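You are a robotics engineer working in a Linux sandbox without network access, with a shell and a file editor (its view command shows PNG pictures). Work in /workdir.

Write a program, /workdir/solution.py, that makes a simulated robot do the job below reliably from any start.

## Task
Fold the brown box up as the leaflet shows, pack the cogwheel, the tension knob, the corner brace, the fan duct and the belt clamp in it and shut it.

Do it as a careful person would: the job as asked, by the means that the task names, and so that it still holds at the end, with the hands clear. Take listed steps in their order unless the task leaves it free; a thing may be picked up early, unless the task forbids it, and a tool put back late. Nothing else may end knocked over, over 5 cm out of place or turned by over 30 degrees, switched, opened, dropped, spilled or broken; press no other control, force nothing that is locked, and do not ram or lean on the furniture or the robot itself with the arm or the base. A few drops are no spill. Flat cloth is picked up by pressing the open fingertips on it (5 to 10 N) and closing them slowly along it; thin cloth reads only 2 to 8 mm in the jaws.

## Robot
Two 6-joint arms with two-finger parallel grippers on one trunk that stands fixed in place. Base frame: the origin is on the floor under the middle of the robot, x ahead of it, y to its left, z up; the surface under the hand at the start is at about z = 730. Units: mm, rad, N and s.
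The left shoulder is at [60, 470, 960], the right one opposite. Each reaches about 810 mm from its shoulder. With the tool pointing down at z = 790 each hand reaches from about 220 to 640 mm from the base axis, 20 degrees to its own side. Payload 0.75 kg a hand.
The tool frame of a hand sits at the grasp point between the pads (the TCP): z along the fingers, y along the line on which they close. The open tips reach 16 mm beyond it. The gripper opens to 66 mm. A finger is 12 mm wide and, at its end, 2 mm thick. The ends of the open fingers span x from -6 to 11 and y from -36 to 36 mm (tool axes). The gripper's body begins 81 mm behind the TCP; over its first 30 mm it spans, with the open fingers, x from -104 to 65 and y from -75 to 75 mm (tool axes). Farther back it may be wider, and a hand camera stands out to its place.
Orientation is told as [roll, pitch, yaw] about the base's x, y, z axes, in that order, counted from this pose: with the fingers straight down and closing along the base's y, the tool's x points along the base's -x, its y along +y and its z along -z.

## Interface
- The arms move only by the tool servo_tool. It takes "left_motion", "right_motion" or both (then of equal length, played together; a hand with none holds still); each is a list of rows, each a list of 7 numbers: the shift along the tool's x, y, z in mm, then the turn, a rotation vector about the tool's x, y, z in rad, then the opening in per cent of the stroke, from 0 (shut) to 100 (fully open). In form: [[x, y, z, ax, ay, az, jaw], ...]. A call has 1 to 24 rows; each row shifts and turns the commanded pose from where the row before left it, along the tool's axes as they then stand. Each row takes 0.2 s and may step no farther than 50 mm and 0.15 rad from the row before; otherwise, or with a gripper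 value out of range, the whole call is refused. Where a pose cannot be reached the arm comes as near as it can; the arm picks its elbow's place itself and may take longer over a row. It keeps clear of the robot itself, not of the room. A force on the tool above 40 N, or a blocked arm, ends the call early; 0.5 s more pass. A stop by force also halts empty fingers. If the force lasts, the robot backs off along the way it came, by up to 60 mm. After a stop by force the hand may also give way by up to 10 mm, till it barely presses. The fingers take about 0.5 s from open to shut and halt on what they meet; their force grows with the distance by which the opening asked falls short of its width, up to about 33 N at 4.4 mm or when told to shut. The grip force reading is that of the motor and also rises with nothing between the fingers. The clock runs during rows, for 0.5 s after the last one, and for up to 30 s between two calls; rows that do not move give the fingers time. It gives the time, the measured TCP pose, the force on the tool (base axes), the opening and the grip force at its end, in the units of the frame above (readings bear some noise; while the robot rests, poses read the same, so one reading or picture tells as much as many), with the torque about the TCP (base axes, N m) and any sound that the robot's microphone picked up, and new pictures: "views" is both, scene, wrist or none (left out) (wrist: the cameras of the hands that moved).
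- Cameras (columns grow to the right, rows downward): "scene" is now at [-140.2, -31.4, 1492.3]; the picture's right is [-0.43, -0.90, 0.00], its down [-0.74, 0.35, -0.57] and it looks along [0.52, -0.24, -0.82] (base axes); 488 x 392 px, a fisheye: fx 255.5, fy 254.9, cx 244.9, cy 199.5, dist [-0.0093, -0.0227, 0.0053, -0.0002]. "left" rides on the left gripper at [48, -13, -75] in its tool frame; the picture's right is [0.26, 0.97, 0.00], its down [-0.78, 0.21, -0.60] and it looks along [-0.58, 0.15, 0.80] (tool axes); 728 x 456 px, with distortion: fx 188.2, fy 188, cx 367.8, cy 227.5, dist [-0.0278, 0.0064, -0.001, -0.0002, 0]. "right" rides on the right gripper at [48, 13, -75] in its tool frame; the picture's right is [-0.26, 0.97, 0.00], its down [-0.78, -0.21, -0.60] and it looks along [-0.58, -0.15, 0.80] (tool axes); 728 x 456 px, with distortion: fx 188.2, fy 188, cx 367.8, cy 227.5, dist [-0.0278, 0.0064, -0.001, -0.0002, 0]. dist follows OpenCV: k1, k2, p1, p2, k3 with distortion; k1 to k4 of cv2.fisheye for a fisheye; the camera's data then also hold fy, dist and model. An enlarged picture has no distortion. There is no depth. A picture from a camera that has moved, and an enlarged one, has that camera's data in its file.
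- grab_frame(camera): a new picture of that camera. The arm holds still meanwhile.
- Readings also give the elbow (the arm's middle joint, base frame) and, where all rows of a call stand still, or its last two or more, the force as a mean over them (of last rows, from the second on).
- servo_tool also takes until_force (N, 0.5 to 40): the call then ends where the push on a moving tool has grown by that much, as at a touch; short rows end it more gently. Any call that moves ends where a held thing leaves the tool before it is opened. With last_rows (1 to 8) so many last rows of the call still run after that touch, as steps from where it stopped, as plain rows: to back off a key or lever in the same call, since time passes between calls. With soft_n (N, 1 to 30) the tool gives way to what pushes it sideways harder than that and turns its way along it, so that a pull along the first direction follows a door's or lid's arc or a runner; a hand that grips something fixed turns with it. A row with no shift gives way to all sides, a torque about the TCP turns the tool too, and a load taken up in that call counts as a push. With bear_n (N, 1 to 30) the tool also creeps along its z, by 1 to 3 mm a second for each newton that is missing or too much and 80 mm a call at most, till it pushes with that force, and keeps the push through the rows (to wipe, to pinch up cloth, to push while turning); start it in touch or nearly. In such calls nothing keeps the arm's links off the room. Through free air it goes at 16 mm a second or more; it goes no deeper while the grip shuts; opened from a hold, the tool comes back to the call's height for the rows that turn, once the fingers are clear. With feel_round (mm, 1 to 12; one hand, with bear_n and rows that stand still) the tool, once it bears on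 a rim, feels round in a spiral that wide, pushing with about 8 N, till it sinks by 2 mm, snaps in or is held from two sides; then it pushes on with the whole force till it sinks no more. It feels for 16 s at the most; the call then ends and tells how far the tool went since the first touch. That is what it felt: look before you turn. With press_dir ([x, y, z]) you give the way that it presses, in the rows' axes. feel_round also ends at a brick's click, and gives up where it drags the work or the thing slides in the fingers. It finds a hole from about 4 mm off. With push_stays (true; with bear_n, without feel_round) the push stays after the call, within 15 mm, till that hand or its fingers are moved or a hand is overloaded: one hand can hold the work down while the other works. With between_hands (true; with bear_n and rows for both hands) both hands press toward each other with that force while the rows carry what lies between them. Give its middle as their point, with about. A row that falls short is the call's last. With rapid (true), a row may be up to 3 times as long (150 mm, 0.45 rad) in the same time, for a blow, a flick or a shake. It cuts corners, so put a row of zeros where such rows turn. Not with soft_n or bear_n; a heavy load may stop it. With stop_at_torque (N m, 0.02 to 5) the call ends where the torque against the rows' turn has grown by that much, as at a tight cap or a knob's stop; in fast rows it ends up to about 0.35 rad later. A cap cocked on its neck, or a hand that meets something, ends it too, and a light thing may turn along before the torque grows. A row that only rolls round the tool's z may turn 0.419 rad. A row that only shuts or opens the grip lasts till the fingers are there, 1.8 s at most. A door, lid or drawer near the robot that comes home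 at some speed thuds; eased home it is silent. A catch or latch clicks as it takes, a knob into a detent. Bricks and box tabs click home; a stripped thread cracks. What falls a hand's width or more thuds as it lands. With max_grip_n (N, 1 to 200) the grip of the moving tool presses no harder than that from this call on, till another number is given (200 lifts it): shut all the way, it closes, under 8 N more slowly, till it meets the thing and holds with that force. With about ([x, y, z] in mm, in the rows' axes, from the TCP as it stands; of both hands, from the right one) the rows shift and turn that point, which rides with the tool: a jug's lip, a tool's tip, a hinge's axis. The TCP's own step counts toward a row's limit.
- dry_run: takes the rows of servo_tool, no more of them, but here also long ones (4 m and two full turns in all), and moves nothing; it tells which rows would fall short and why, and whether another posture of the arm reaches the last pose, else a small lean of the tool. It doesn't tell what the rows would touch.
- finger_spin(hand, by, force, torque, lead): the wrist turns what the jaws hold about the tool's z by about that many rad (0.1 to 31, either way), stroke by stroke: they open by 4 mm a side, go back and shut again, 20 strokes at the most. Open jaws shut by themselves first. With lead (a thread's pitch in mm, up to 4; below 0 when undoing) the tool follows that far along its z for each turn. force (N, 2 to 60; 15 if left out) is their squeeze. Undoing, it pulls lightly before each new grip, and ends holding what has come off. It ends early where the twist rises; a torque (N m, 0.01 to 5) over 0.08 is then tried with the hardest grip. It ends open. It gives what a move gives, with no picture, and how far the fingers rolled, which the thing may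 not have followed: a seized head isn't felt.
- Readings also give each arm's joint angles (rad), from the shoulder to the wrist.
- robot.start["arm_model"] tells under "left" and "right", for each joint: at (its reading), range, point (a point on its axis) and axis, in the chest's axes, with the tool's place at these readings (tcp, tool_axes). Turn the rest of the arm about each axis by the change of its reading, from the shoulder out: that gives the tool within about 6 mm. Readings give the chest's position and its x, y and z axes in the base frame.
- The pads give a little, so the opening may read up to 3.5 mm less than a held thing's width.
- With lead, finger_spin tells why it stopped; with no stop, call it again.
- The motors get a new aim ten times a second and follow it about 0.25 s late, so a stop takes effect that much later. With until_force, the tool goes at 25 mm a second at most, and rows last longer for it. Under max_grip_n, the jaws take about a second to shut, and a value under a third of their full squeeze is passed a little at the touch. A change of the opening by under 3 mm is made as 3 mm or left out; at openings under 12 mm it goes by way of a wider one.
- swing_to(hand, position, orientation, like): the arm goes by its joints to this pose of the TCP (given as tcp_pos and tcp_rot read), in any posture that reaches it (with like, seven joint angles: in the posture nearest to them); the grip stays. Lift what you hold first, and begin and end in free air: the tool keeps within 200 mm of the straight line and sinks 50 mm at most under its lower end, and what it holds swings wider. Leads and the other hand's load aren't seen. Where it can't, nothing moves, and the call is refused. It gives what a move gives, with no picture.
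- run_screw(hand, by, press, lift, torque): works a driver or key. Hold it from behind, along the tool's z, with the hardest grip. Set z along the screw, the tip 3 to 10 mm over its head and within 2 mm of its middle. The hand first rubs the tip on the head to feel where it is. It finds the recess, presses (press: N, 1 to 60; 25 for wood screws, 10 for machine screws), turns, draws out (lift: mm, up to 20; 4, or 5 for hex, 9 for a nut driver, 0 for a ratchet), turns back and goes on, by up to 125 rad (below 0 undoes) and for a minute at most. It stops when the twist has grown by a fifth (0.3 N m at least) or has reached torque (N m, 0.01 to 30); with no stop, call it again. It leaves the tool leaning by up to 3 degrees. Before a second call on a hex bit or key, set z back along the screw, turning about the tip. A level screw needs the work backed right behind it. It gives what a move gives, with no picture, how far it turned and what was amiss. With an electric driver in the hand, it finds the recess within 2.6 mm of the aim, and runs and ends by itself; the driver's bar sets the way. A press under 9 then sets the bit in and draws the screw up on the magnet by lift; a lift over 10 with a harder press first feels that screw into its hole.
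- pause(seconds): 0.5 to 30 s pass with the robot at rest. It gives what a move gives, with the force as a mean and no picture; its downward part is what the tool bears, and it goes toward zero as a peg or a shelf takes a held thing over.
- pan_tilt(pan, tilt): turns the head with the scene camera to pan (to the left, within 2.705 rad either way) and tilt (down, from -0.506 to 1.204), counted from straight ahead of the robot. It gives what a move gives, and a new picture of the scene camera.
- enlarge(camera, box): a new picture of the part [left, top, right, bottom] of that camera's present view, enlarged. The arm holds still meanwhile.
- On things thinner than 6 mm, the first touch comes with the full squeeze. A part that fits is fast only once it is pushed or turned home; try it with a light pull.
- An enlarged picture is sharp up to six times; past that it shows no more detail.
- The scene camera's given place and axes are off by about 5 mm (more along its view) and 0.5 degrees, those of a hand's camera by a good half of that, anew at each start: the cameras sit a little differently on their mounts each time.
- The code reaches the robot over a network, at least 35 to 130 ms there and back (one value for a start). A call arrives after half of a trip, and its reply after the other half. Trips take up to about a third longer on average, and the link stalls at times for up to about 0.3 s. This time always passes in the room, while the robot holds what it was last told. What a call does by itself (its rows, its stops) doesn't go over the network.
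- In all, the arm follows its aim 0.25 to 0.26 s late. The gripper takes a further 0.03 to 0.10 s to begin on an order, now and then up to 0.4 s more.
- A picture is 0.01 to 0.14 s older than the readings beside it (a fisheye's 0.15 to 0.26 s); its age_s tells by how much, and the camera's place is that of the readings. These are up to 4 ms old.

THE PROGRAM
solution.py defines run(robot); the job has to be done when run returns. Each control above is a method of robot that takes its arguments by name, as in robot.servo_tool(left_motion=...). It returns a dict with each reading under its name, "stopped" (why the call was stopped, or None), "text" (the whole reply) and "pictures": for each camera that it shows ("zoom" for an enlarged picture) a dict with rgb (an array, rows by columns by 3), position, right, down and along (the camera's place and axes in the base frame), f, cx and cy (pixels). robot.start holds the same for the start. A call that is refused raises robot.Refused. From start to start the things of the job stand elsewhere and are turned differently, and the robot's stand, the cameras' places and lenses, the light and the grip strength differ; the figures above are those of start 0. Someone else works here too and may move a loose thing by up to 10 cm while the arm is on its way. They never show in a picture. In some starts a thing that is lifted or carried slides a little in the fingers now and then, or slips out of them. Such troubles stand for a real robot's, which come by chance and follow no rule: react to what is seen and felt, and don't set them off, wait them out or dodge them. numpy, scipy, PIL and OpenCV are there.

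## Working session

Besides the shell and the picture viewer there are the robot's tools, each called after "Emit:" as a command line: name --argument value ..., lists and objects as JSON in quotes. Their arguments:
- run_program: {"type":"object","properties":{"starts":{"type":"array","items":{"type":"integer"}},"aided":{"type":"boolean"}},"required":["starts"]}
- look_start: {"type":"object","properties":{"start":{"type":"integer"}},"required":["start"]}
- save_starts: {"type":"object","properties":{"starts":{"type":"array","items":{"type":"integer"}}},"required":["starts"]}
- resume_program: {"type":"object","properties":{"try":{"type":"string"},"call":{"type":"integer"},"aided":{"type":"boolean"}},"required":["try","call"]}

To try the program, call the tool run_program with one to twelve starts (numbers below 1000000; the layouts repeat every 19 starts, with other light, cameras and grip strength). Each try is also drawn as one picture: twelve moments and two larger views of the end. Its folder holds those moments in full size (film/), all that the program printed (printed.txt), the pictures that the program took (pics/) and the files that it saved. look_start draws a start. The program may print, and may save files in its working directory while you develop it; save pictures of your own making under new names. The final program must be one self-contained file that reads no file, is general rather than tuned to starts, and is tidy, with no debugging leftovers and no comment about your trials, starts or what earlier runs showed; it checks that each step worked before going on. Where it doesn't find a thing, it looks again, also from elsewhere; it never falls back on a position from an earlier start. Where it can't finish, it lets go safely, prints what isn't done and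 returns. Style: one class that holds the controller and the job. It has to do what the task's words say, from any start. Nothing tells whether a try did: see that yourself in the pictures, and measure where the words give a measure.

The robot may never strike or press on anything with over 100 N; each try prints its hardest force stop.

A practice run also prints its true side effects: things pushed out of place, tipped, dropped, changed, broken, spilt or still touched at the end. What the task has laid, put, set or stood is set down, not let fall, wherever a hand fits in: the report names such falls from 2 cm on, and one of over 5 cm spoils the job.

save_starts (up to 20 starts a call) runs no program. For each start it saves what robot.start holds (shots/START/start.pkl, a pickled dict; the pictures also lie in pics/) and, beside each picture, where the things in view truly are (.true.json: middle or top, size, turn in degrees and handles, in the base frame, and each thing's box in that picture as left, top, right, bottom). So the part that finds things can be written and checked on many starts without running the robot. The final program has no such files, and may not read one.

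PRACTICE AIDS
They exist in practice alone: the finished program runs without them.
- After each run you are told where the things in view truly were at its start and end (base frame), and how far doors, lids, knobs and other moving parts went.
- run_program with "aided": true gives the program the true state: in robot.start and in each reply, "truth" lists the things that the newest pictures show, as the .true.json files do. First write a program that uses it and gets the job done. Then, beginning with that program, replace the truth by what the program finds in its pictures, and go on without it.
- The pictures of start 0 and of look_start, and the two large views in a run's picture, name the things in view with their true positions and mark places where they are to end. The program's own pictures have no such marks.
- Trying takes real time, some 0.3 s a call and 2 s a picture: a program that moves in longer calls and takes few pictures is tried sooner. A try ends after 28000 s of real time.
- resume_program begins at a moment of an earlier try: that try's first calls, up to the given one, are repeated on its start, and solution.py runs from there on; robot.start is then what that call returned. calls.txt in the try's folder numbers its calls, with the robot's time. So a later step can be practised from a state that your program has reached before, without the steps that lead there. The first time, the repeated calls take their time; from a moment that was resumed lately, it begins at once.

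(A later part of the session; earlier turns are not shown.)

View /workdir/v/a.png

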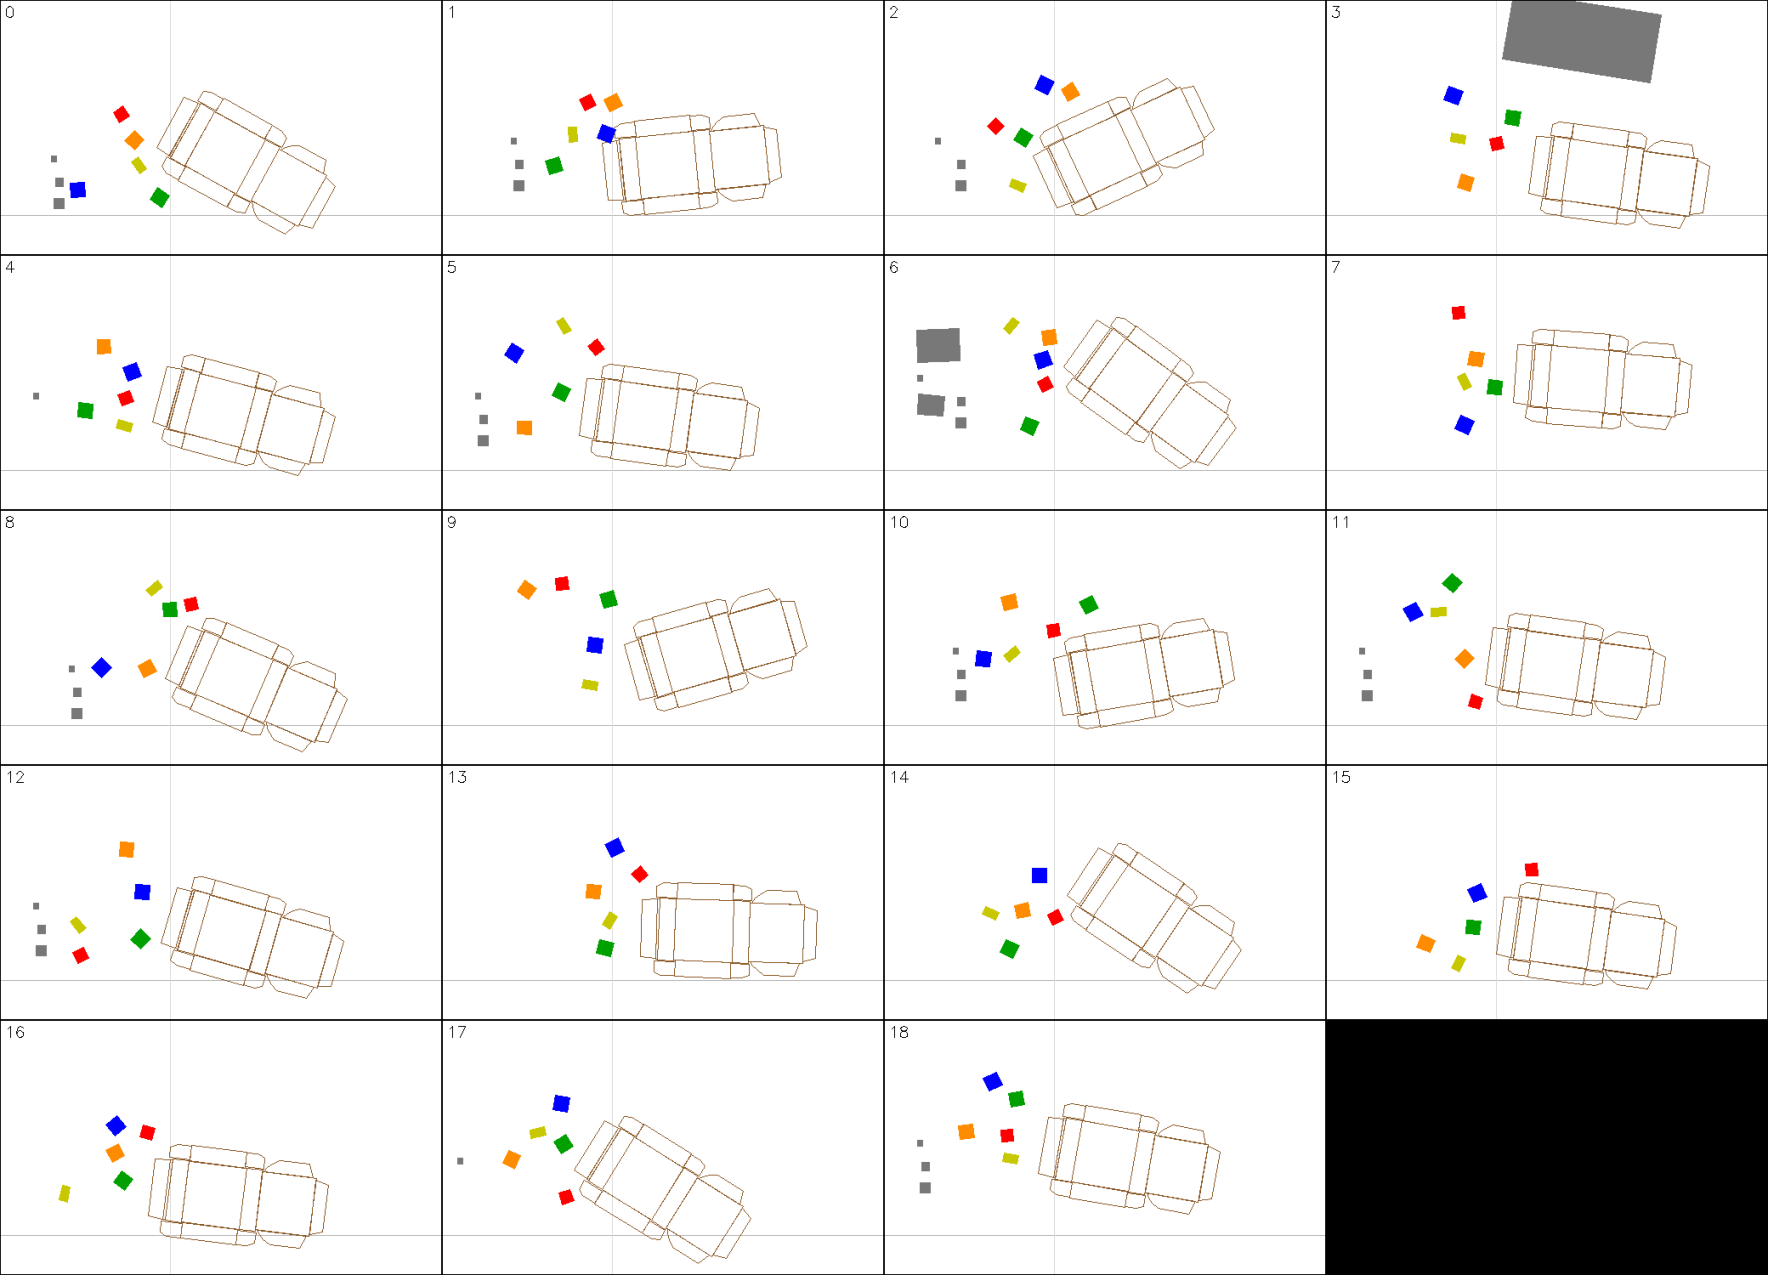

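```bash
cd /workdir; ls; cat mk.sh; wc -l src/*
```

```text
__pycache__
a1.py
a10.py
a11.py
a12.py
a13.py
a2.py
a3.py
a4.py
a5.py
a6.py
a7.py
a8.py
a9.py
calfit.pkl
mk.sh
mock0.py
pics
plot.py
runs
shots
solution.py
src
start0
tools.py
v
vw.py
#!/bin/bash
# usage: mk.sh SECONDS file... -> solution.py with a hard wall-clock watchdog
T=$1; shift
{ echo "import faulthandler; faulthandler.dump_traceback_later($T, exit=True)"; for f in "$@"; do cat src/$f; echo; done; } > solution.py
python3 -m py_compile solution.py && date
   53 src/base.py
  129 src/ctl.py
   39 src/dev.py
   28 src/e1.py
   40 src/e2.py
   53 src/fit0.py
  202 src/head.py
   20 src/lev.py
  177 src/see.py
   33 src/vis.py
   19 src/x1.py
   21 src/x2.py
   23 src/x3.py
   21 src/x4.py
   18 src/x5.py
   28 src/x6.py
   17 src/x7.py
  921 total
```

```bash
cd /workdir; cat src/head.py src/ctl.py
```

```text
"""Folds the flat brown box as its leaflet shows, packs five parts in it and shuts it."""
import cv2
import numpy as np
from scipy.ndimage import gaussian_filter1d
from scipy.spatial.transform import Rotation

cv2.setNumThreads(1)

# ---- the robot (mm, rad; joints: waist, shoulder, elbow, forearm roll, wrist pitch, wrist roll)
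HANDS = ("right", "left")
SIDE = {"right": 1, "left": -1}
UPPER_ARM, ELBOW_KINK, FOREARM, HAND_LENGTH = 305.85, 0.196, 300.0, 200.0
JOINT_LOW = np.array([-3.05, -1.81, 0.3, -3.05, -1.83, -3.05])
JOINT_HIGH = np.array([3.05, 1.22, 3.1, 3.05, 2.19, 3.05])
JOINT_STIFFNESS = np.array([120.0, 200, 230, 50, 50, 20])     # N m / rad
DOWN = np.diag([-1.0, 1.0, -1.0])
STROKE, TIP = 66.0, 16.0
TABLE = 730.0
X, Y, Z = np.eye(3)

# ---- the blank, lying flat: x across it, y toward the front wall, z up from the table
CARD = 3.0


def both_sides(name, parent, hinge, axis, outline):
    """The far (+x) panel and its mirror image, the near (-x) one."""
    return {name + s: (parent + s if parent == "side" else parent, (k * hinge[0], hinge[1]),
                       (axis[0], k * axis[1]), [(k * x, y) for x, y in outline])
            for s, k in (("+", 1), ("-", -1))}


def across(*half):
    return list(half) + [(-x, y) for x, y in reversed(half)]


# name: (parent, point on the crease, axis of the fold, outline)
PANELS = {
    "base": (None, (0, 0), (1, 0), across((86.5, -81.5), (86.5, 81.5))),
    **both_sides("side", "base", (86.5, 0), (0, -1), [(86.5, -78), (131.5, -78), (131.5, 78.3), (86.5, 78.3)]),
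    **both_sides("front ear", "side", (0, 78.3), (1, 0),
                 [(89.5, 78.3), (129.5, 78.3), (129.5, 118), (120, 137), (89.5, 137)]),
    **both_sides("back ear", "side", (0, -78), (-1, 0),
                 [(89.5, -78), (129.5, -78), (129.5, -109.5), (120, -130), (89.5, -130)]),
    "front": ("base", (0, 81.5), (1, 0), across((87, 81.5), (87, 126.6))),
    "top": ("front", (0, 126.6), (1, 0), across((84, 126.6), (84, 133.4))),
    "inner": ("top", (0, 133.4), (1, 0), across((83.5, 133.4), (80.5, 176))),
    "back": ("base", (0, -81.5), (-1, 0), across((87, -81.5), (87, -127))),
    "lid": ("back", (0, -127), (-1, 0), across((82, -127), (82, -279))),
    **both_sides("wing", "lid", (82, 0), (0, -1),
                 [(82, -132), (95, -140), (107, -153), (118.5, -172), (118.5, -257), (82, -270)]),
    "flap": ("lid", (0, -279), (-1, 0), across((77, -279), (66, -315))),
}
# the dark creases, slits and slots of the flat blank: (from, to, width)
DARK_LINES = [((-25, 81.5), (25, 81.5), 5), ((-84, -81.5), (84, -81.5), 5), ((-80, 130), (80, 130), 11),
              ((-80, -126.3), (80, -126.3), 6), ((-76, -278), (76, -278), 5)] + [
    ((k * a[0], a[1]), (k * b[0], b[1]), w) for k in (1, -1) for a, b, w in (
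        ((86.5, -76), (86.5, 76), 5), ((90, 78.4), (129, 78.4), 5), ((90, -78), (129, -78), 5),
        ((81.6, -134), (81.6, -268), 5), ((88.3, 80), (88.3, 126), 2.5), ((88.3, -80), (88.3, -126), 2.5),
        ((31, 75.2), (64, 75.2), 3.5))]


class Unfinished(Exception):
    """A step could not be done."""


def vec(*v):
    return np.array(v, float)


def unit(v):
    return v / np.linalg.norm(v, axis=-1, keepdims=True)


def turn(v):
    """The rotation matrix of a rotation vector."""
    return cv2.Rodrigues(np.asarray(v, float))[0]


def rotvec(R):
    return Rotation.from_matrix(R).as_rotvec()


def frame(R=None, p=(0, 0, 0)):
    T = np.eye(4)
    T[:3, 3] = p
    if R is not None:
        T[:3, :3] = R
    return T


def apply(T, points):
    return np.asarray(points, float) @ T[:3, :3].T + T[:3, 3]


def about(point, v):
    """The motion that turns by the rotation vector v about a point."""
    R = turn(v)
    return frame(R, point - R @ point)


def blend(A, B, s):
    return frame(A[:3, :3] @ turn(s * rotvec(A[:3, :3].T @ B[:3, :3])), A[:3, 3] + s * (B[:3, 3] - A[:3, 3]))


def shoulder(hand):
    return vec(60, -470 * SIDE[hand], 960)


def chain(hand, q):
    """The tool's pose, and each joint's axis and a point on it."""
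    s, root = SIDE[hand], shoulder(hand)
    waist = turn(Z * s * q[0])
    elbow = root + waist @ vec(np.sin(q[1] + ELBOW_KINK), 0, np.cos(q[1] + ELBOW_KINK)) * UPPER_ARM
    fore = waist @ turn(Y * (q[1] + q[2]))
    wrist = elbow + fore[:, 2] * FOREARM
    rolled = fore @ turn(Z * s * q[3])
    R = rolled @ turn(Y * q[4]) @ turn(Z * s * q[5])
    axes = np.array([s * Z, waist[:, 1], waist[:, 1], s * fore[:, 2], rolled[:, 1], s * R[:, 2]])
    return frame(R, wrist + R[:, 2] * HAND_LENGTH), axes, np.array([root, root, elbow, wrist, wrist, wrist])


def solve_joints(hand, T, like):
    """The joint angles for a tool pose that lie nearest to `like`, or None beyond reach."""
    s = SIDE[hand]
    w = T[:3, 3] - T[:3, 2] * HAND_LENGTH - shoulder(hand)
    c = (w @ w - UPPER_ARM ** 2 - FOREARM ** 2) / (2 * UPPER_ARM * FOREARM)
    if abs(c) > 1:
        return None
    waist, bend = np.arctan2(w[1], w[0]), np.arccos(c)
    lift = np.arctan2(np.hypot(w[0], w[1]), w[2]) - np.arctan2(FOREARM * np.sin(bend), UPPER_ARM + FOREARM * c)
    M = (turn(Z * waist) @ turn(Y * (lift + bend))).T @ T[:3, :3]
    options = []
    for k in (1, -1):
        q = vec(s * waist, lift - ELBOW_KINK, bend + ELBOW_KINK, s * np.arctan2(k * M[1, 2], k * M[0, 2]),
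                k * np.arccos(np.clip(M[2, 2], -1, 1)), s * np.arctan2(k * M[2, 1], -k * M[2, 0]))
        options.append(q)
    return min(options, key=lambda q: abs(q[3] - like[3]) + abs(q[4] - like[4]))


def gravity(hand, q):
    """The torque (N m) that the arm's weight puts on each joint."""
    T, axes, at = chain(hand, q)
    load = np.zeros(6)
    for mass, centre, last in ((0.8, (at[0] + at[2]) / 2, 2), (0.7, (at[2] + at[3]) / 2, 3),
                               (0.9, at[3] + T[:3, 2] * 80, 5)):
        arm = centre - at[:last]
        load[:last] += mass * 9.81e-3 * (arm[:, 0] * axes[:last, 1] - arm[:, 1] * axes[:last, 0])
    return load


def tool_pose(tip, along, closing):
    """The pose with the point between the fingertips at `tip`, the fingers `along` and closing as told."""
    z = unit(np.asarray(along, float))
    y = unit(closing - z * (closing @ z))
    return frame(np.array([np.cross(y, z), y, z]).T, tip - z * TIP)


def panel_frames(angles):
    """Each panel's motion from the flat blank, for the given crease angles."""
    frames = {"base": np.eye(4)}
    for name, (parent, point, axis, _) in PANELS.items():
        if parent:
            frames[name] = frames[parent] @ about(vec(*point, CARD / 2), vec(*axis, 0) * angles.get(name, 0))
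    return frames


def camera_pose(picture):
    u, _, vt = np.linalg.svd(np.array([picture["right"], picture["down"], picture["along"]], float).T)
    return frame(u @ vt, picture["position"])


def project(picture, pose, points):
    """The pixels of points for a camera at `pose`; points out of its field land far outside."""
    c = (np.asarray(points, float) - pose[:3, 3]) @ pose[:3, :3]
    depth = np.maximum(c[..., 2], 1e-3)
    x, y = c[..., 0] / depth, c[..., 1] / depth
    r2 = np.clip(x * x + y * y, 1e-12, 9)
    k = picture.get("dist")
    if picture.get("model") == "radial":
        g = 1 + r2 * (k[0] + r2 * (k[1] + r2 * k[4]))
        x, y = x * g + 2 * k[2] * x * y + k[3] * (r2 + 2 * x * x), y * g + k[2] * (r2 + 2 * y * y) + 2 * k[3] * x * y
    elif picture.get("model") == "fisheye":
        t = np.arctan(np.sqrt(r2))
        g = t * (1 + k[0] * t ** 2 + k[1] * t ** 4 + k[2] * t ** 6 + k[3] * t ** 8) / np.sqrt(r2)
        x, y = x * g, y * g
    pixels = np.stack([x * picture["f"] + picture["cx"], y * picture.get("fy", picture["f"]) + picture["cy"]], -1)
    return np.where((r2 < 9)[..., None], pixels, -1e4)


def sample(image, pixels):
    flat = pixels.reshape(len(pixels), -1, 2).astype(np.float32)
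    return cv2.remap(image, flat, None, cv2.INTER_LINEAR).reshape(pixels.shape[:-1] + image.shape[2:])


def brown_shades(picture):
    """The log brightness of a picture, and where it shows card or wood."""
    rgb = picture["rgb"].astype(np.float32)
    r, g, b = rgb.transpose(2, 0, 1)
    grey = rgb.mean(2)
    brown = ((r > b * 1.15) & (r < g * 1.55) & (r > g) & (grey > 45)).astype(np.uint8)
    brown = cv2.erode(cv2.morphologyEx(brown, cv2.MORPH_CLOSE, np.ones((7, 7))), np.ones((5, 5)))
    return np.log(grey + 5), brown.astype(np.float32)

class BoxPacker:
    """The controller of both arms and the job."""

    def __init__(self, robot):
        self.robot = robot
        self.now = robot.start
        self.rng = np.random.default_rng(0)
        self.errors = {h: np.zeros(18) for h in HANDS}     # joint zeros, camera mount, arm mount
        self.scene_error = np.eye(4)
        self.aim = {h: self.joints(h) for h in HANDS}      # joint readings wanted
        self.sent = {}                                     # tool poses commanded
        self.way = {h: np.zeros(6) for h in HANDS}         # the way each joint last moved, -1 to 1
        self.gap = {h: STROKE for h in HANDS}
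        self.push = {h: np.zeros(3) for h in HANDS}        # the force that each fingertip is to exert
        self.box = np.eye(4)
        self.angles = {}

    # ---- the arms

    def joints(self, hand):
        return np.array(self.now[hand + "_joint angles"], float)[[0, 1, 3, 4, 5, 6]]

    def mount(self, hand):
        e = self.errors[hand]
        return frame(p=e[12:15]) @ about(shoulder(hand), e[15:])

    def pose_at(self, hand, q):
        """Where the tool truly is at these joint readings."""
        return self.mount(hand) @ chain(hand, q + self.errors[hand][:6])[0]

    def pose(self, hand):
        return self.pose_at(hand, self.joints(hand))

    def joints_for(self, hand, T, like=vec(0, 0, 0, 0, 1, 0)):
        """The joint readings at which the tool truly is at T, or None if the arm can't get there."""
        zeros = self.errors[hand][:6]
        q = solve_joints(hand, np.linalg.inv(self.mount(hand)) @ T, like)
        if q is None or (q - zeros < JOINT_LOW + 0.03).any() or (q - zeros > JOINT_HIGH - 0.03).any():
            return None
        return q - zeros

    def command(self, hand, q, way):
        """The pose to ask for so that the soft joints, moving that way, come to rest at q."""
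        load = gravity(hand, q)
        sag = vec(0, 0.005 + 0.0028 * load[1], 0.005, 0.0115 * load[3] - 0.001, 0.0128 * load[4], 0)
        friction = vec(0.0025, 0.0087 + 0.0014 * abs(load[1]), 0.0076, 0.0015, 0.002, 0.0025)
        return chain(hand, q - sag + way * friction)[0]

    def strained(self, hand, q, push):
        """The joint angles to aim for so that the fingertips, held at q, exert that force."""
        T, axes, at = chain(hand, q)
        return q + np.cross(axes, apply(T, Z * TIP) - at) @ push / 1000 / JOINT_STIFFNESS

    def swing(self, hand, q):
        """Goes to q through free air; this also tells for certain what pose is commanded."""
        self.way[hand] = np.clip((q - self.joints(hand)) / 0.01, -1, 1)
        T = self.command(hand, q, self.way[hand])
        angles = Rotation.from_matrix(T[:3, :3] @ DOWN).as_euler("xyz")
        self.now = self.robot.swing_to(hand=hand, position=T[:3, 3].tolist(), orientation=angles.tolist(),
                                       like=np.insert(q, 2, 0).tolist())
        self.aim[hand], self.sent[hand], self.push[hand] = q, T, np.zeros(3)

    def play(self, tracks, **options):
        """Plays {hand: [(joints, gap, push), ...]}, one entry for each 0.2 s."""
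        count = max(map(len, tracks.values()))
        rows = {h: [] for h in tracks}
        for i in range(count):
            steps, parts = {}, 1
            for h, track in tracks.items():
                q, gap, push = track[min(i, len(track) - 1)]
                goal = self.strained(h, q, push)
                self.way[h] = np.clip(self.way[h] + (goal - self.strained(h, self.aim[h], self.push[h])) / 0.002, -1, 1)
                T = self.command(h, goal, self.way[h] * max(0, 1 - np.linalg.norm(push) / 10))
                step = np.linalg.inv(self.sent[h]) @ T
                parts = max(parts, int(np.linalg.norm(step[:3, 3]) / 49) + 1,
                            int(np.linalg.norm(rotvec(step[:3, :3])) / 0.148) + 1)
                steps[h] = step
                self.aim[h], self.sent[h], self.gap[h], self.push[h] = q, T, gap, push
            for h, step in steps.items():
                for k in range(parts):
                    part = np.linalg.inv(blend(np.eye(4), step, k / parts)) @ blend(np.eye(4), step, (k + 1) / parts)
                    rows[h].append([*part[:3, 3].tolist(), *rotvec(part[:3, :3]).tolist(),
                                    float(np.clip(100 * self.gap[h] / STROKE, 0, 100))])
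        total = len(next(iter(rows.values())))
        for first in range(0, total, 24):
            self.now = self.robot.servo_tool(**{h + "_motion": r[first:first + 24] for h, r in rows.items()}, **options)
            if self.now["stopped"] or "out of reach" in self.now["text"]:
                for h in tracks:
                    self.aim[h], self.way[h], self.push[h] = self.joints(h), np.zeros(6), np.zeros(3)
                    self.sent[h] = chain(h, self.aim[h])[0]
                return False
        return True

    def track(self, hand, waypoints, speed):
        """Joint steps along straight lines through [(pose, gap[, push]), ...] at `speed` mm/s."""
        q, gap, push = self.aim[hand], self.gap[hand], self.push[hand]
        T, steps = self.pose_at(hand, q), []
        for goal, new_gap, *force in waypoints:
            new_gap, new_push = gap if new_gap is None else new_gap, force[0] if force else np.zeros(3)
            length = max(np.linalg.norm(goal[:3, 3] - T[:3, 3]), abs(new_gap - gap) / 2,
                         np.linalg.norm(new_push - push) * speed / 40,
                         np.linalg.norm(rotvec(T[:3, :3].T @ goal[:3, :3])) * max(80, speed * 1.5))
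            n = max(1, int(np.ceil(length / (0.2 * speed) - 0.05)))
            for i in range(1, n + 1):
                q = self.joints_for(hand, blend(T, goal, i / n), q)
                if q is None:
                    raise Unfinished(f"the {hand} arm does not reach")
                steps.append((q, gap + (new_gap - gap) * i / n, push + (new_push - push) * i / n))
            T, gap, push = goal, new_gap, new_push
        return steps

    def move(self, hand, waypoints, speed=150, rest=0, **options):
        steps = self.track(hand, waypoints, speed)
        return self.play({hand: steps + steps[-1:] * rest}, **options)

    def travel(self, hand, T, gap=None, **options):
        """Goes to T by turning the joints evenly."""
        start, goal = self.aim[hand], self.joints_for(hand, T)
        if goal is None:
            raise Unfinished(f"the {hand} arm does not reach")
        poses = [chain(hand, start + (goal - start) * s)[0] for s in np.linspace(0, 1, 9)]
        n = int(8 * max(max(np.linalg.norm(a[:3, 3] - b[:3, 3]) / 42, np.linalg.norm(rotvec(a[:3, :3].T @ b[:3, :3])) / 0.135)
                        for a, b in zip(poses, poses[1:]))) + 1
        gap = self.gap[hand] if gap is None else gap
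        return self.play({hand: [(start + (goal - start) * min(i / n, 1), gap, np.zeros(3)) for i in range(1, n + 2)]}, **options)

    def park_pose(self, hand):
        return frame(DOWN, (330, -400 * SIDE[hand], 1030))
```

```bash
cd /workdir; cat src/see.py src/dev.py src/lev.py src/x7.py
```

```text
    # ---- the cameras

    def hand_view(self, hand, picture=None):
        """A picture of a hand's camera and where that camera truly is."""
        if picture is None:
            picture = self.robot.grab_frame(camera=hand)["pictures"][hand]
        e = self.errors[hand]
        in_tool = np.linalg.inv(chain(hand, self.joints(hand))[0]) @ camera_pose(picture)
        in_tool = frame(turn(e[9:12]) @ in_tool[:3, :3], in_tool[:3, 3] + e[6:9])
        return picture, self.pose(hand) @ in_tool

    def scene_view(self, points):
        """An enlarged picture of the scene camera that holds the points, and where that camera truly is."""
        pixels = project(self.scene, self.scene_error @ camera_pose(self.scene), points)
        middle, half = (pixels.max(0) + pixels.min(0)) / 2, np.ptp(pixels, axis=0).max() / 2 + 2
        size = self.scene["rgb"].shape[1::-1]
        box = np.r_[np.maximum(middle - half, 0), np.minimum(middle + half, size)]
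        picture = self.robot.enlarge(camera="scene", box=[int(v) for v in box])["pictures"]["zoom"]
        return picture, self.scene_error @ camera_pose(picture)

    def search(self, profiles, offsets, J, spread, start, rounds=14, wide=True):
        """The parameters at which most line pieces meet a peak of their profiles (cross-entropy search)."""
        rows, step = np.arange(len(profiles)), offsets[1] - offsets[0]
        sharp = np.maximum(profiles, 0)
        blurred = gaussian_filter1d(sharp, 3, axis=1) * 1.5
        mean, cov = np.zeros(len(spread)), np.diag(spread ** 2) * (1 if wide else 0.1)
        for k in range(rounds):
            table = blurred if wide and k < 6 else sharp
            tried = self.rng.multivariate_normal(mean, cov, 5000 if wide and k < 3 else 800)
            at = np.clip((tried @ J.T - offsets[0]) / step, 0, len(offsets) - 1.001)
            low = at.astype(int)
            score = (table[rows, low] + (at - low) * (table[rows, low + 1] - table[rows, low])).sum(1)
            best = tried[np.argsort(0.25 * (((tried + start) / spread) ** 2).sum(1) - score)[:60]]
            mean, cov = best.mean(0), np.cov(best.T) + 0.1 * cov
        at = np.clip(np.round((J @ mean - offsets[0]) / step).astype(int), 0, len(offsets) - 1)
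        return mean, profiles[rows, at]

    def place_camera(self, picture, pose, spread):
        """Fits a camera's pose to the dark lines of the flat blank; gives it with its information matrix."""
        shades, brown = brown_shades(picture)
        ends = []
        for a, b, width in DARK_LINES:
            cuts = np.linspace(vec(*a, CARD), vec(*b, CARD), max(1, round(np.hypot(*np.subtract(a, b)) / 22)) + 1)
            ends += [(p, q, width) for p, q in zip(cuts, cuts[1:])]
        A, B = (apply(self.box, [e[i] for e in ends]) for i in (0, 1))
        widths, middle, along = np.array([e[2] for e in ends]), (A + B) / 2, unit(B - A)
        moved = np.zeros(6)
        for reach in (34, 20, 18):
            sight = middle - pose[:3, 3]
            normal = unit(np.cross(along, sight))
            offsets = np.arange(-reach, reach + 0.1, 0.5)
            points = (A[:, None, None] + (B - A)[:, None, None] * np.linspace(0.05, 0.95, 12)[:, None]
                      + normal[:, None, None] * offsets[:, None, None])
            pixels = project(picture, pose, points)
            light, seen = sample(shades, pixels).mean(2), sample(brown, pixels).min(2)
            sigma = 2 * np.maximum(widths * np.abs((normal * np.cross(along, Z)).sum(1)) / 2.2,
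                                   0.8 * np.linalg.norm(sight, axis=1) / picture["f"])
            profiles = np.array([np.tanh(gaussian_filter1d(g, s, order=2, mode="nearest") * s * s / 0.03)
                                 * (gaussian_filter1d(v, 1.2 * s, mode="nearest") > 0.97)
                                 for g, v, s in zip(light, seen, sigma)])
            J = -np.c_[normal, np.cross(sight, normal)]
            step, scores = self.search(profiles, offsets, J, spread, moved, wide=reach > 30)
            moved += step
            pose = frame(turn(step[3:]) @ pose[:3, :3], pose[:3, 3] + step[:3])
        good = scores > 0.2
        if good.sum() < 20 or good.sum() < 0.8 * (scores != 0).sum():
            return None
        return pose, J[good].T @ J[good] / 0.6 ** 2

    def find_blank(self):
        """Finds the flat blank by matching its dark lines in a top view of the table."""
        low, high, step = vec(100, -680), vec(700, 260), 2.0
        picture, pose = self.scene_view([vec(x, y, TABLE) for x in (210, 620) for y in (-600, 150)])
        gx, gy = np.meshgrid(*(np.arange(a, b, step) for a, b in zip(low, high)), indexing="ij")
        pixels = project(picture, pose, np.stack([gx, gy, 0 * gx + TABLE + CARD], -1))
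        light, seen = (sample(image, pixels) for image in brown_shades(picture))
        seen = cv2.erode(seen, np.ones((9, 9))) > 0.9
        dark = (np.tanh((cv2.GaussianBlur(light, (0, 0), 3) - cv2.GaussianBlur(light, (0, 0), 1)) / 0.02) * seen)
        dark, best = np.float32(dark), []
        for yaw in np.radians(np.arange(-180, 180, 1.5)):
            lines, R = np.zeros((321, 321), np.float32), turn(Z * yaw)[:2, :2]
            for a, b, _ in DARK_LINES:
                cv2.line(lines, *(tuple(int(v) for v in (R @ p / step + 160)[::-1] * 16) for p in (a, b)), 1, 1, shift=4)
            lines = cv2.GaussianBlur(lines, (0, 0), 1) - cv2.GaussianBlur(lines, (0, 0), 3)
            match = cv2.filter2D(dark, -1, lines, borderType=cv2.BORDER_CONSTANT)
            best.append((match.max(), yaw, np.unravel_index(match.argmax(), match.shape)))
        _, yaw, cell = max(best)
        self.box = frame(turn(Z * yaw), (*(low + step * np.array(cell)), TABLE))
        fit = self.place_camera(picture, pose, vec(3, 3, 3, 0.005, 0.005, 0.02))
        return fit and (np.linalg.inv(self.box) @ fit[0], fit[1], camera_pose(picture))

    def calibrate(self, scene_fit):
        """Looks at the blank from several postures and works out the errors of both arms and all cameras."""
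        views = []
        for hand in HANDS:
            for offset, lean, heading, roll in (
                    ((0, 10, 190), 0.25, 0.0, 0.0), ((-30, 50, 120), 0.55, -0.7, -0.5), ((20, -20, 130), 0.2, 0.8, -1.3),
                    ((30, 40, 110), 0.5, 0.7, -0.8), ((10, 0, 150), 0.0, 0.0, -0.2), ((-20, 30, 110), 0.1, 0.0, 1.0),
                    ((0, 60, 150), 0.4, -0.3, 1.9)):
                T = self.viewpoint(hand, offset, lean, heading, roll)
                if T is None:
                    continue
                self.travel(hand, T, STROKE, views="wrist")
                picture, pose = self.hand_view(hand, self.now["pictures"][hand])
                fit = self.place_camera(picture, pose, vec(7, 7, 5, 0.04, 0.04, 0.04))
                if fit:
                    in_tool = np.linalg.inv(chain(hand, self.joints(hand))[0]) @ camera_pose(picture)
                    views.append((hand, self.joints(hand), in_tool, np.linalg.inv(self.box) @ fit[0], fit[1]))
                    self.adjust(views, scene_fit)
            self.move(hand, [(frame(p=(0, 0, 60)) @ self.pose_at(hand, self.aim[hand]), None)])
            self.travel(hand, self.park_pose(hand))
        self.views = views
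        if min(sum(v[0] == h for v in views) for h in HANDS) < 4:
            raise Unfinished("the hands' cameras did not make out the blank")

    def viewpoint(self, hand, offset, lean, heading, roll):
        """A pose over the blank, leaning away from the arm's shoulder, drawn in till the arm reaches it."""
        s = SIDE[hand]
        tip = self.box[:3, 3] + offset
        tip[0] = np.clip(tip[0], 310, 420)
        for _ in range(12):
            out = unit((tip - shoulder(hand)) * (1, 1, 0))
            R = turn(np.cross(turn(Z * s * heading) @ out, Z) * lean) @ turn(Z * s * roll) @ DOWN
            q = self.joints_for(hand, frame(R, tip))
            if q is not None and q[2] > 0.7 and q[4] > 0.3:
                return frame(R, tip)
            tip = tip - out * 15 * (q is None or q[2] <= 0.7)
            lean += 0.04 if q is None or q[2] <= 0.7 else -0.08
        return None

    def adjust(self, views, scene_fit):
        """Least squares over all views for the arms' errors, the scene camera's error and the blank's place."""
        one_arm = [0.02, 0.01, 0.01, 0.04, 0.04, 0.04] + [3] * 3 + [0.006] * 3 + [3] * 3 + [0.005] * 3
        spread = np.array(one_arm * 2 + [5] * 3 + [0.009] * 3 + [50, 50, 0.3])
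        box, scene = self.box, scene_fit[2]

        def unpack(x):
            self.errors = {"right": x[:18], "left": x[18:36]}
            self.scene_error = frame(p=x[36:39]) @ about(scene[:3, 3], x[39:42])
            self.box = frame(turn(Z * x[44]) @ box[:3, :3], box[:3, 3] + (x[42], x[43], 0))

        def weight(information):
            noise = np.linalg.inv(information + np.diag(vec(9, 9, 9, 0.05, 0.05, 0.05) ** -2))
            return np.linalg.cholesky(np.linalg.inv(noise + np.diag(vec(0.3, 0.3, 0.3, 1e-3, 1e-3, 1e-3) ** 2))).T

        def misfit(x):
            unpack(x)
            pairs = [(self.scene_error @ scene, scene_fit[0])]
            for hand, q, in_tool, seen, _ in views:
                e = self.errors[hand]
                pairs.append((self.pose_at(hand, q) @ frame(turn(e[9:12]) @ in_tool[:3, :3], in_tool[:3, 3] + e[6:9]), seen))
            out = []
            for (held, seen), w in zip(pairs, weights):
                seen = self.box @ seen
                r = w @ np.r_[seen[:3, 3] - held[:3, 3], cv2.Rodrigues(seen[:3, :3] @ held[:3, :3].T)[0].ravel()]
                out.append(r / (1 + r @ r / 30) ** 0.25)
            return np.concatenate(out + [x / spread])

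        weights = [weight(scene_fit[1])] + [weight(v[4]) for v in views]
        x = np.zeros(len(spread))
        x[:36] = np.r_[self.errors["right"], self.errors["left"]]
        for _ in range(4):
            r = misfit(x)
            J = np.array([(misfit(x + d * 1e-3) - r) / 1e-3 for d in np.diag(spread)]).T
            x = x - np.linalg.lstsq(J, r, rcond=None)[0] * spread
        self.misfit = misfit(x)

    def prepare(self):
        for hand in HANDS:
            self.swing(hand, self.joints_for(hand, self.park_pose(hand)))
        self.now = self.robot.pan_tilt(pan=-0.2, tilt=0.95)
        self.scene = self.now["pictures"]["scene"]
        scene_fit = self.find_blank()
        if not scene_fit:
            raise Unfinished("the flat box was not found")
        self.calibrate(scene_fit)

import pickle, os, time, sys
np.set_printoptions(precision=1, suppress=True, linewidth=220)
TN={'left side':'side+','right side':'side-','left front ear':'front ear+','right front ear':'front ear-','left back ear':'back ear+','right back ear':'back ear-','front wall':'front','wall top':'top','inner wall':'inner','back wall':'back','lid':'lid','left lid wing':'wing+','right lid wing':'wing-','lid flap':'flap'}
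class Spy:
    def __init__(s,robot,n0=0): s.r=robot; s.start=robot.start; s.Refused=robot.Refused; s.n=n0; s.truth={}; s.log=[]; s.note(robot.start)
    def note(s,r):
        s.fresh={t['name']:t for t in (r.get('truth') or [])}; s.truth.update(s.fresh)
    def __getattr__(s,name):
        def f(**k):
            r=getattr(s.r,name)(**k); s.n+=1; s.note(r)
            if r.get('stopped'): print('   !!',s.n,name,r['stopped'])
            elif name=='servo_tool':
                extra=[l for l in r['text'].split('\n') if not l.startswith(('stops so far','clock','left_','right_','chest','head','left joints','right joints'))]
                if extra: print('   ::',s.n,extra)
            return r
        return f
def save(job,tag):
    d={k:v for k,v in job.__dict__.items() if k!='robot'}; d['_n']=job.robot.n
    pickle.dump(d,open(f'st_{tag}.pkl','wb')); print(f'[saved {tag} at call {job.robot.n}, t={job.now["clock"]}]')
def load(robot,run,tag):
    d=pickle.load(open(f'/workdir/runs/{run}/st_{tag}.pkl','rb')); job=BoxPacker.__new__(BoxPacker); job.robot=Spy(robot,d.pop('_n')); job.push={h:np.zeros(3) for h in HANDS}; job.__dict__.update(d); return job
def tstate(job):
    T=job.robot.fresh; b=T.get('brown box')
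    s=f"box {b['centre']} {b['yaw']-180 if b['yaw']>0 else b['yaw']+180} tilt {b.get('tilt')}" if b else 'box ?'
    return s+' | '+' '.join(f"{TN[k[10:]]}={v['now']:.0f}" for k,v in T.items() if k[10:] in TN and abs(v['now'])>0.5)
def tips(job,h):
    T=np.linalg.inv(job.box)@job.pose(h); w=job.now[h+'_width']/2
    return f"{h[0]} tips {apply(T,[0,w,TIP])} {apply(T,[0,-w,TIP])} w {2*w:.1f} gf {job.now[h+'_grip_force']} F {job.box[:3,:3].T@np.array(job.now[h+'_wrist_force'])}"
def show(job,tag,*hs): print(f'{job.robot.n} {tag}:',' ; '.join(tips(job,h) for h in hs),tstate(job))
def snap(job,tag,r=170,c=(0,0,20)):
    v=job.scene_view([apply(job.box,vec(*c)+[a*r,b*r,0]) for a,b in ((1,0),(-1,0),(0,1),(0,-1))]); keep(job,tag,v); return v
def keep(job,tag,v):
    job.robot.log.append(tag); n=len(job.robot.log)
    cv2.imwrite(f'p{n:02d}_{tag}.png',v[0]['rgb'][:,:,::-1]); pickle.dump(dict(view=v,truth=job.robot.fresh,box=job.box,angles=dict(job.angles),tools={h:(job.pose(h),job.now[h+'_width']) for h in HANDS}),open(f'p{n:02d}_{tag}.pkl','wb'))
def two_tips(job,a,b,lean=0.0,flip=1):
    """pose+gap with the pads' tips at a and b (box frame)"""
    a,b=vec(*a),vec(*b); c=unit(b-a); down=unit(-Z+c*c[2]); down=turn(c*lean)@down
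    return job.box@tool_pose((a+b)/2,down,c*flip), float(np.linalg.norm(b-a))
def lever(job,h,origin,out,L,d,a0,angs,squeeze=7,press=22,shove=4,flip=1,verbose=True):
    V=dict(views='scene'); origin,out=vec(*origin,0),vec(*out,0); inner=origin-out*d+Z*3
    def edge(a):
        r=np.radians(a); return vec(d+L*np.cos(r)+1.5*np.sin(r),1.5+L*np.sin(r)-1.5*np.cos(r)-3)
    e=edge(a0); psi0=np.arctan2(-3,e[0]); c=-e[0]*np.sin(psi0)+e[1]*np.cos(psi0)
    def P(a,extra=0,up=0):
        e=edge(a); n=np.hypot(*e); psi=np.arctan2(e[1],e[0])-np.arcsin(c/n); g=np.sqrt(n*n-c*c)+extra
        return two_tips(job,inner+Z*up+g*(out*np.cos(psi)+Z*np.sin(psi)),inner+Z*up,flip=flip)
    room=min(6,65.9-P(a0)[1]); F0=-Z*press; F=F0-job.box[:3,:3]@out*shove
    job.travel(h,*P(a0,room,55)); job.move(h,[P(a0,room,8)],rest=1)
    job.move(h,[P(a0,room),(*P(a0,room),F0)],speed=30,rest=1,**V); show(job,'down',h)
    T,g=P(a0); job.move(h,[(T,g-squeeze,F)],speed=20,rest=2,**V); show(job,f'squeeze {g}',h)
    for a in angs:
        T,g=P(a); job.move(h,[(T,g-squeeze,F)],speed=20,**V); show(job,f'a{a}',h)
    T,g=P(a,8); job.move(h,[(T,min(g,66),F0*0.5),(T,min(g,66)),(P(a,8,10)[0],min(g,66))],speed=40,**V); show(job,'open',h)
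    job.move(h,[(P(a,8,60)[0],None)],rest=1,**V); show(job,'away',h)
def ang(job,n):
    return [v['now'] for k,v in job.robot.truth.items() if TN.get(k[10:])==n][0]
def sync(job):
    b=job.robot.truth['brown box']; job.box=frame(turn(Z*np.radians(b['yaw']-180 if b['yaw']>0 else b['yaw']+180)),(*b['centre'][:2],730))
def run(robot):
    job=load(robot,'007_start18','cal'); h='right'; V=dict(views='scene')
    lever(job,h,(-106,-78),(0,-1),52,7,0,(20,35,48),squeeze=4,press=12,shove=0)
    sync(job)
    A=lambda z: job.box@tool_pose(vec(-40,105,z),vec(0.3,-0.6,-1),vec(1,0.5,0))
    job.travel('left',A(60),0); job.move('left',[(A(14),0)]); job.move('left',[(A(6),0),(A(6),0,-Z*15)],speed=30,rest=2,**V); show(job,'anchor','left'); sync(job)
    P=lambda y,z: two_tips(job,(-108,y,z),(-108,y+65,z))
    job.travel(h,*P(-140,70)); job.move(h,[P(-140,6)],speed=80)
    def arc(a,r=48): a=np.radians(a); return P(-78-r*np.cos(a)-1.5*np.sin(a),r*np.sin(a)-(6 if a<1.6 else 0))
    job.move(h,[arc(19),arc(30),arc(45),arc(60)],speed=50,**V); show(job,'60',h)
    def back(z): job.move(h,[P(-135,z)],speed=60,rest=1,**V); show(job,'   released',h)
    back(20)
    for a,hold in ((75,0),(90,0),(90,25),(105,0),(120,0),(135,0),(150,0),(150,25),(165,0)):
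        job.move(h,[arc(b,40) for b in range(60,a+1,15)],speed=50,rest=1,**V); show(job,f'{a}',h)
        if hold: job.now=job.robot.pause(seconds=hold)
        job.move(h,[arc(b,40) for b in range(a,50,-15)],speed=50); back(25)
    job.now=job.robot.pause(seconds=20); back(26)
```

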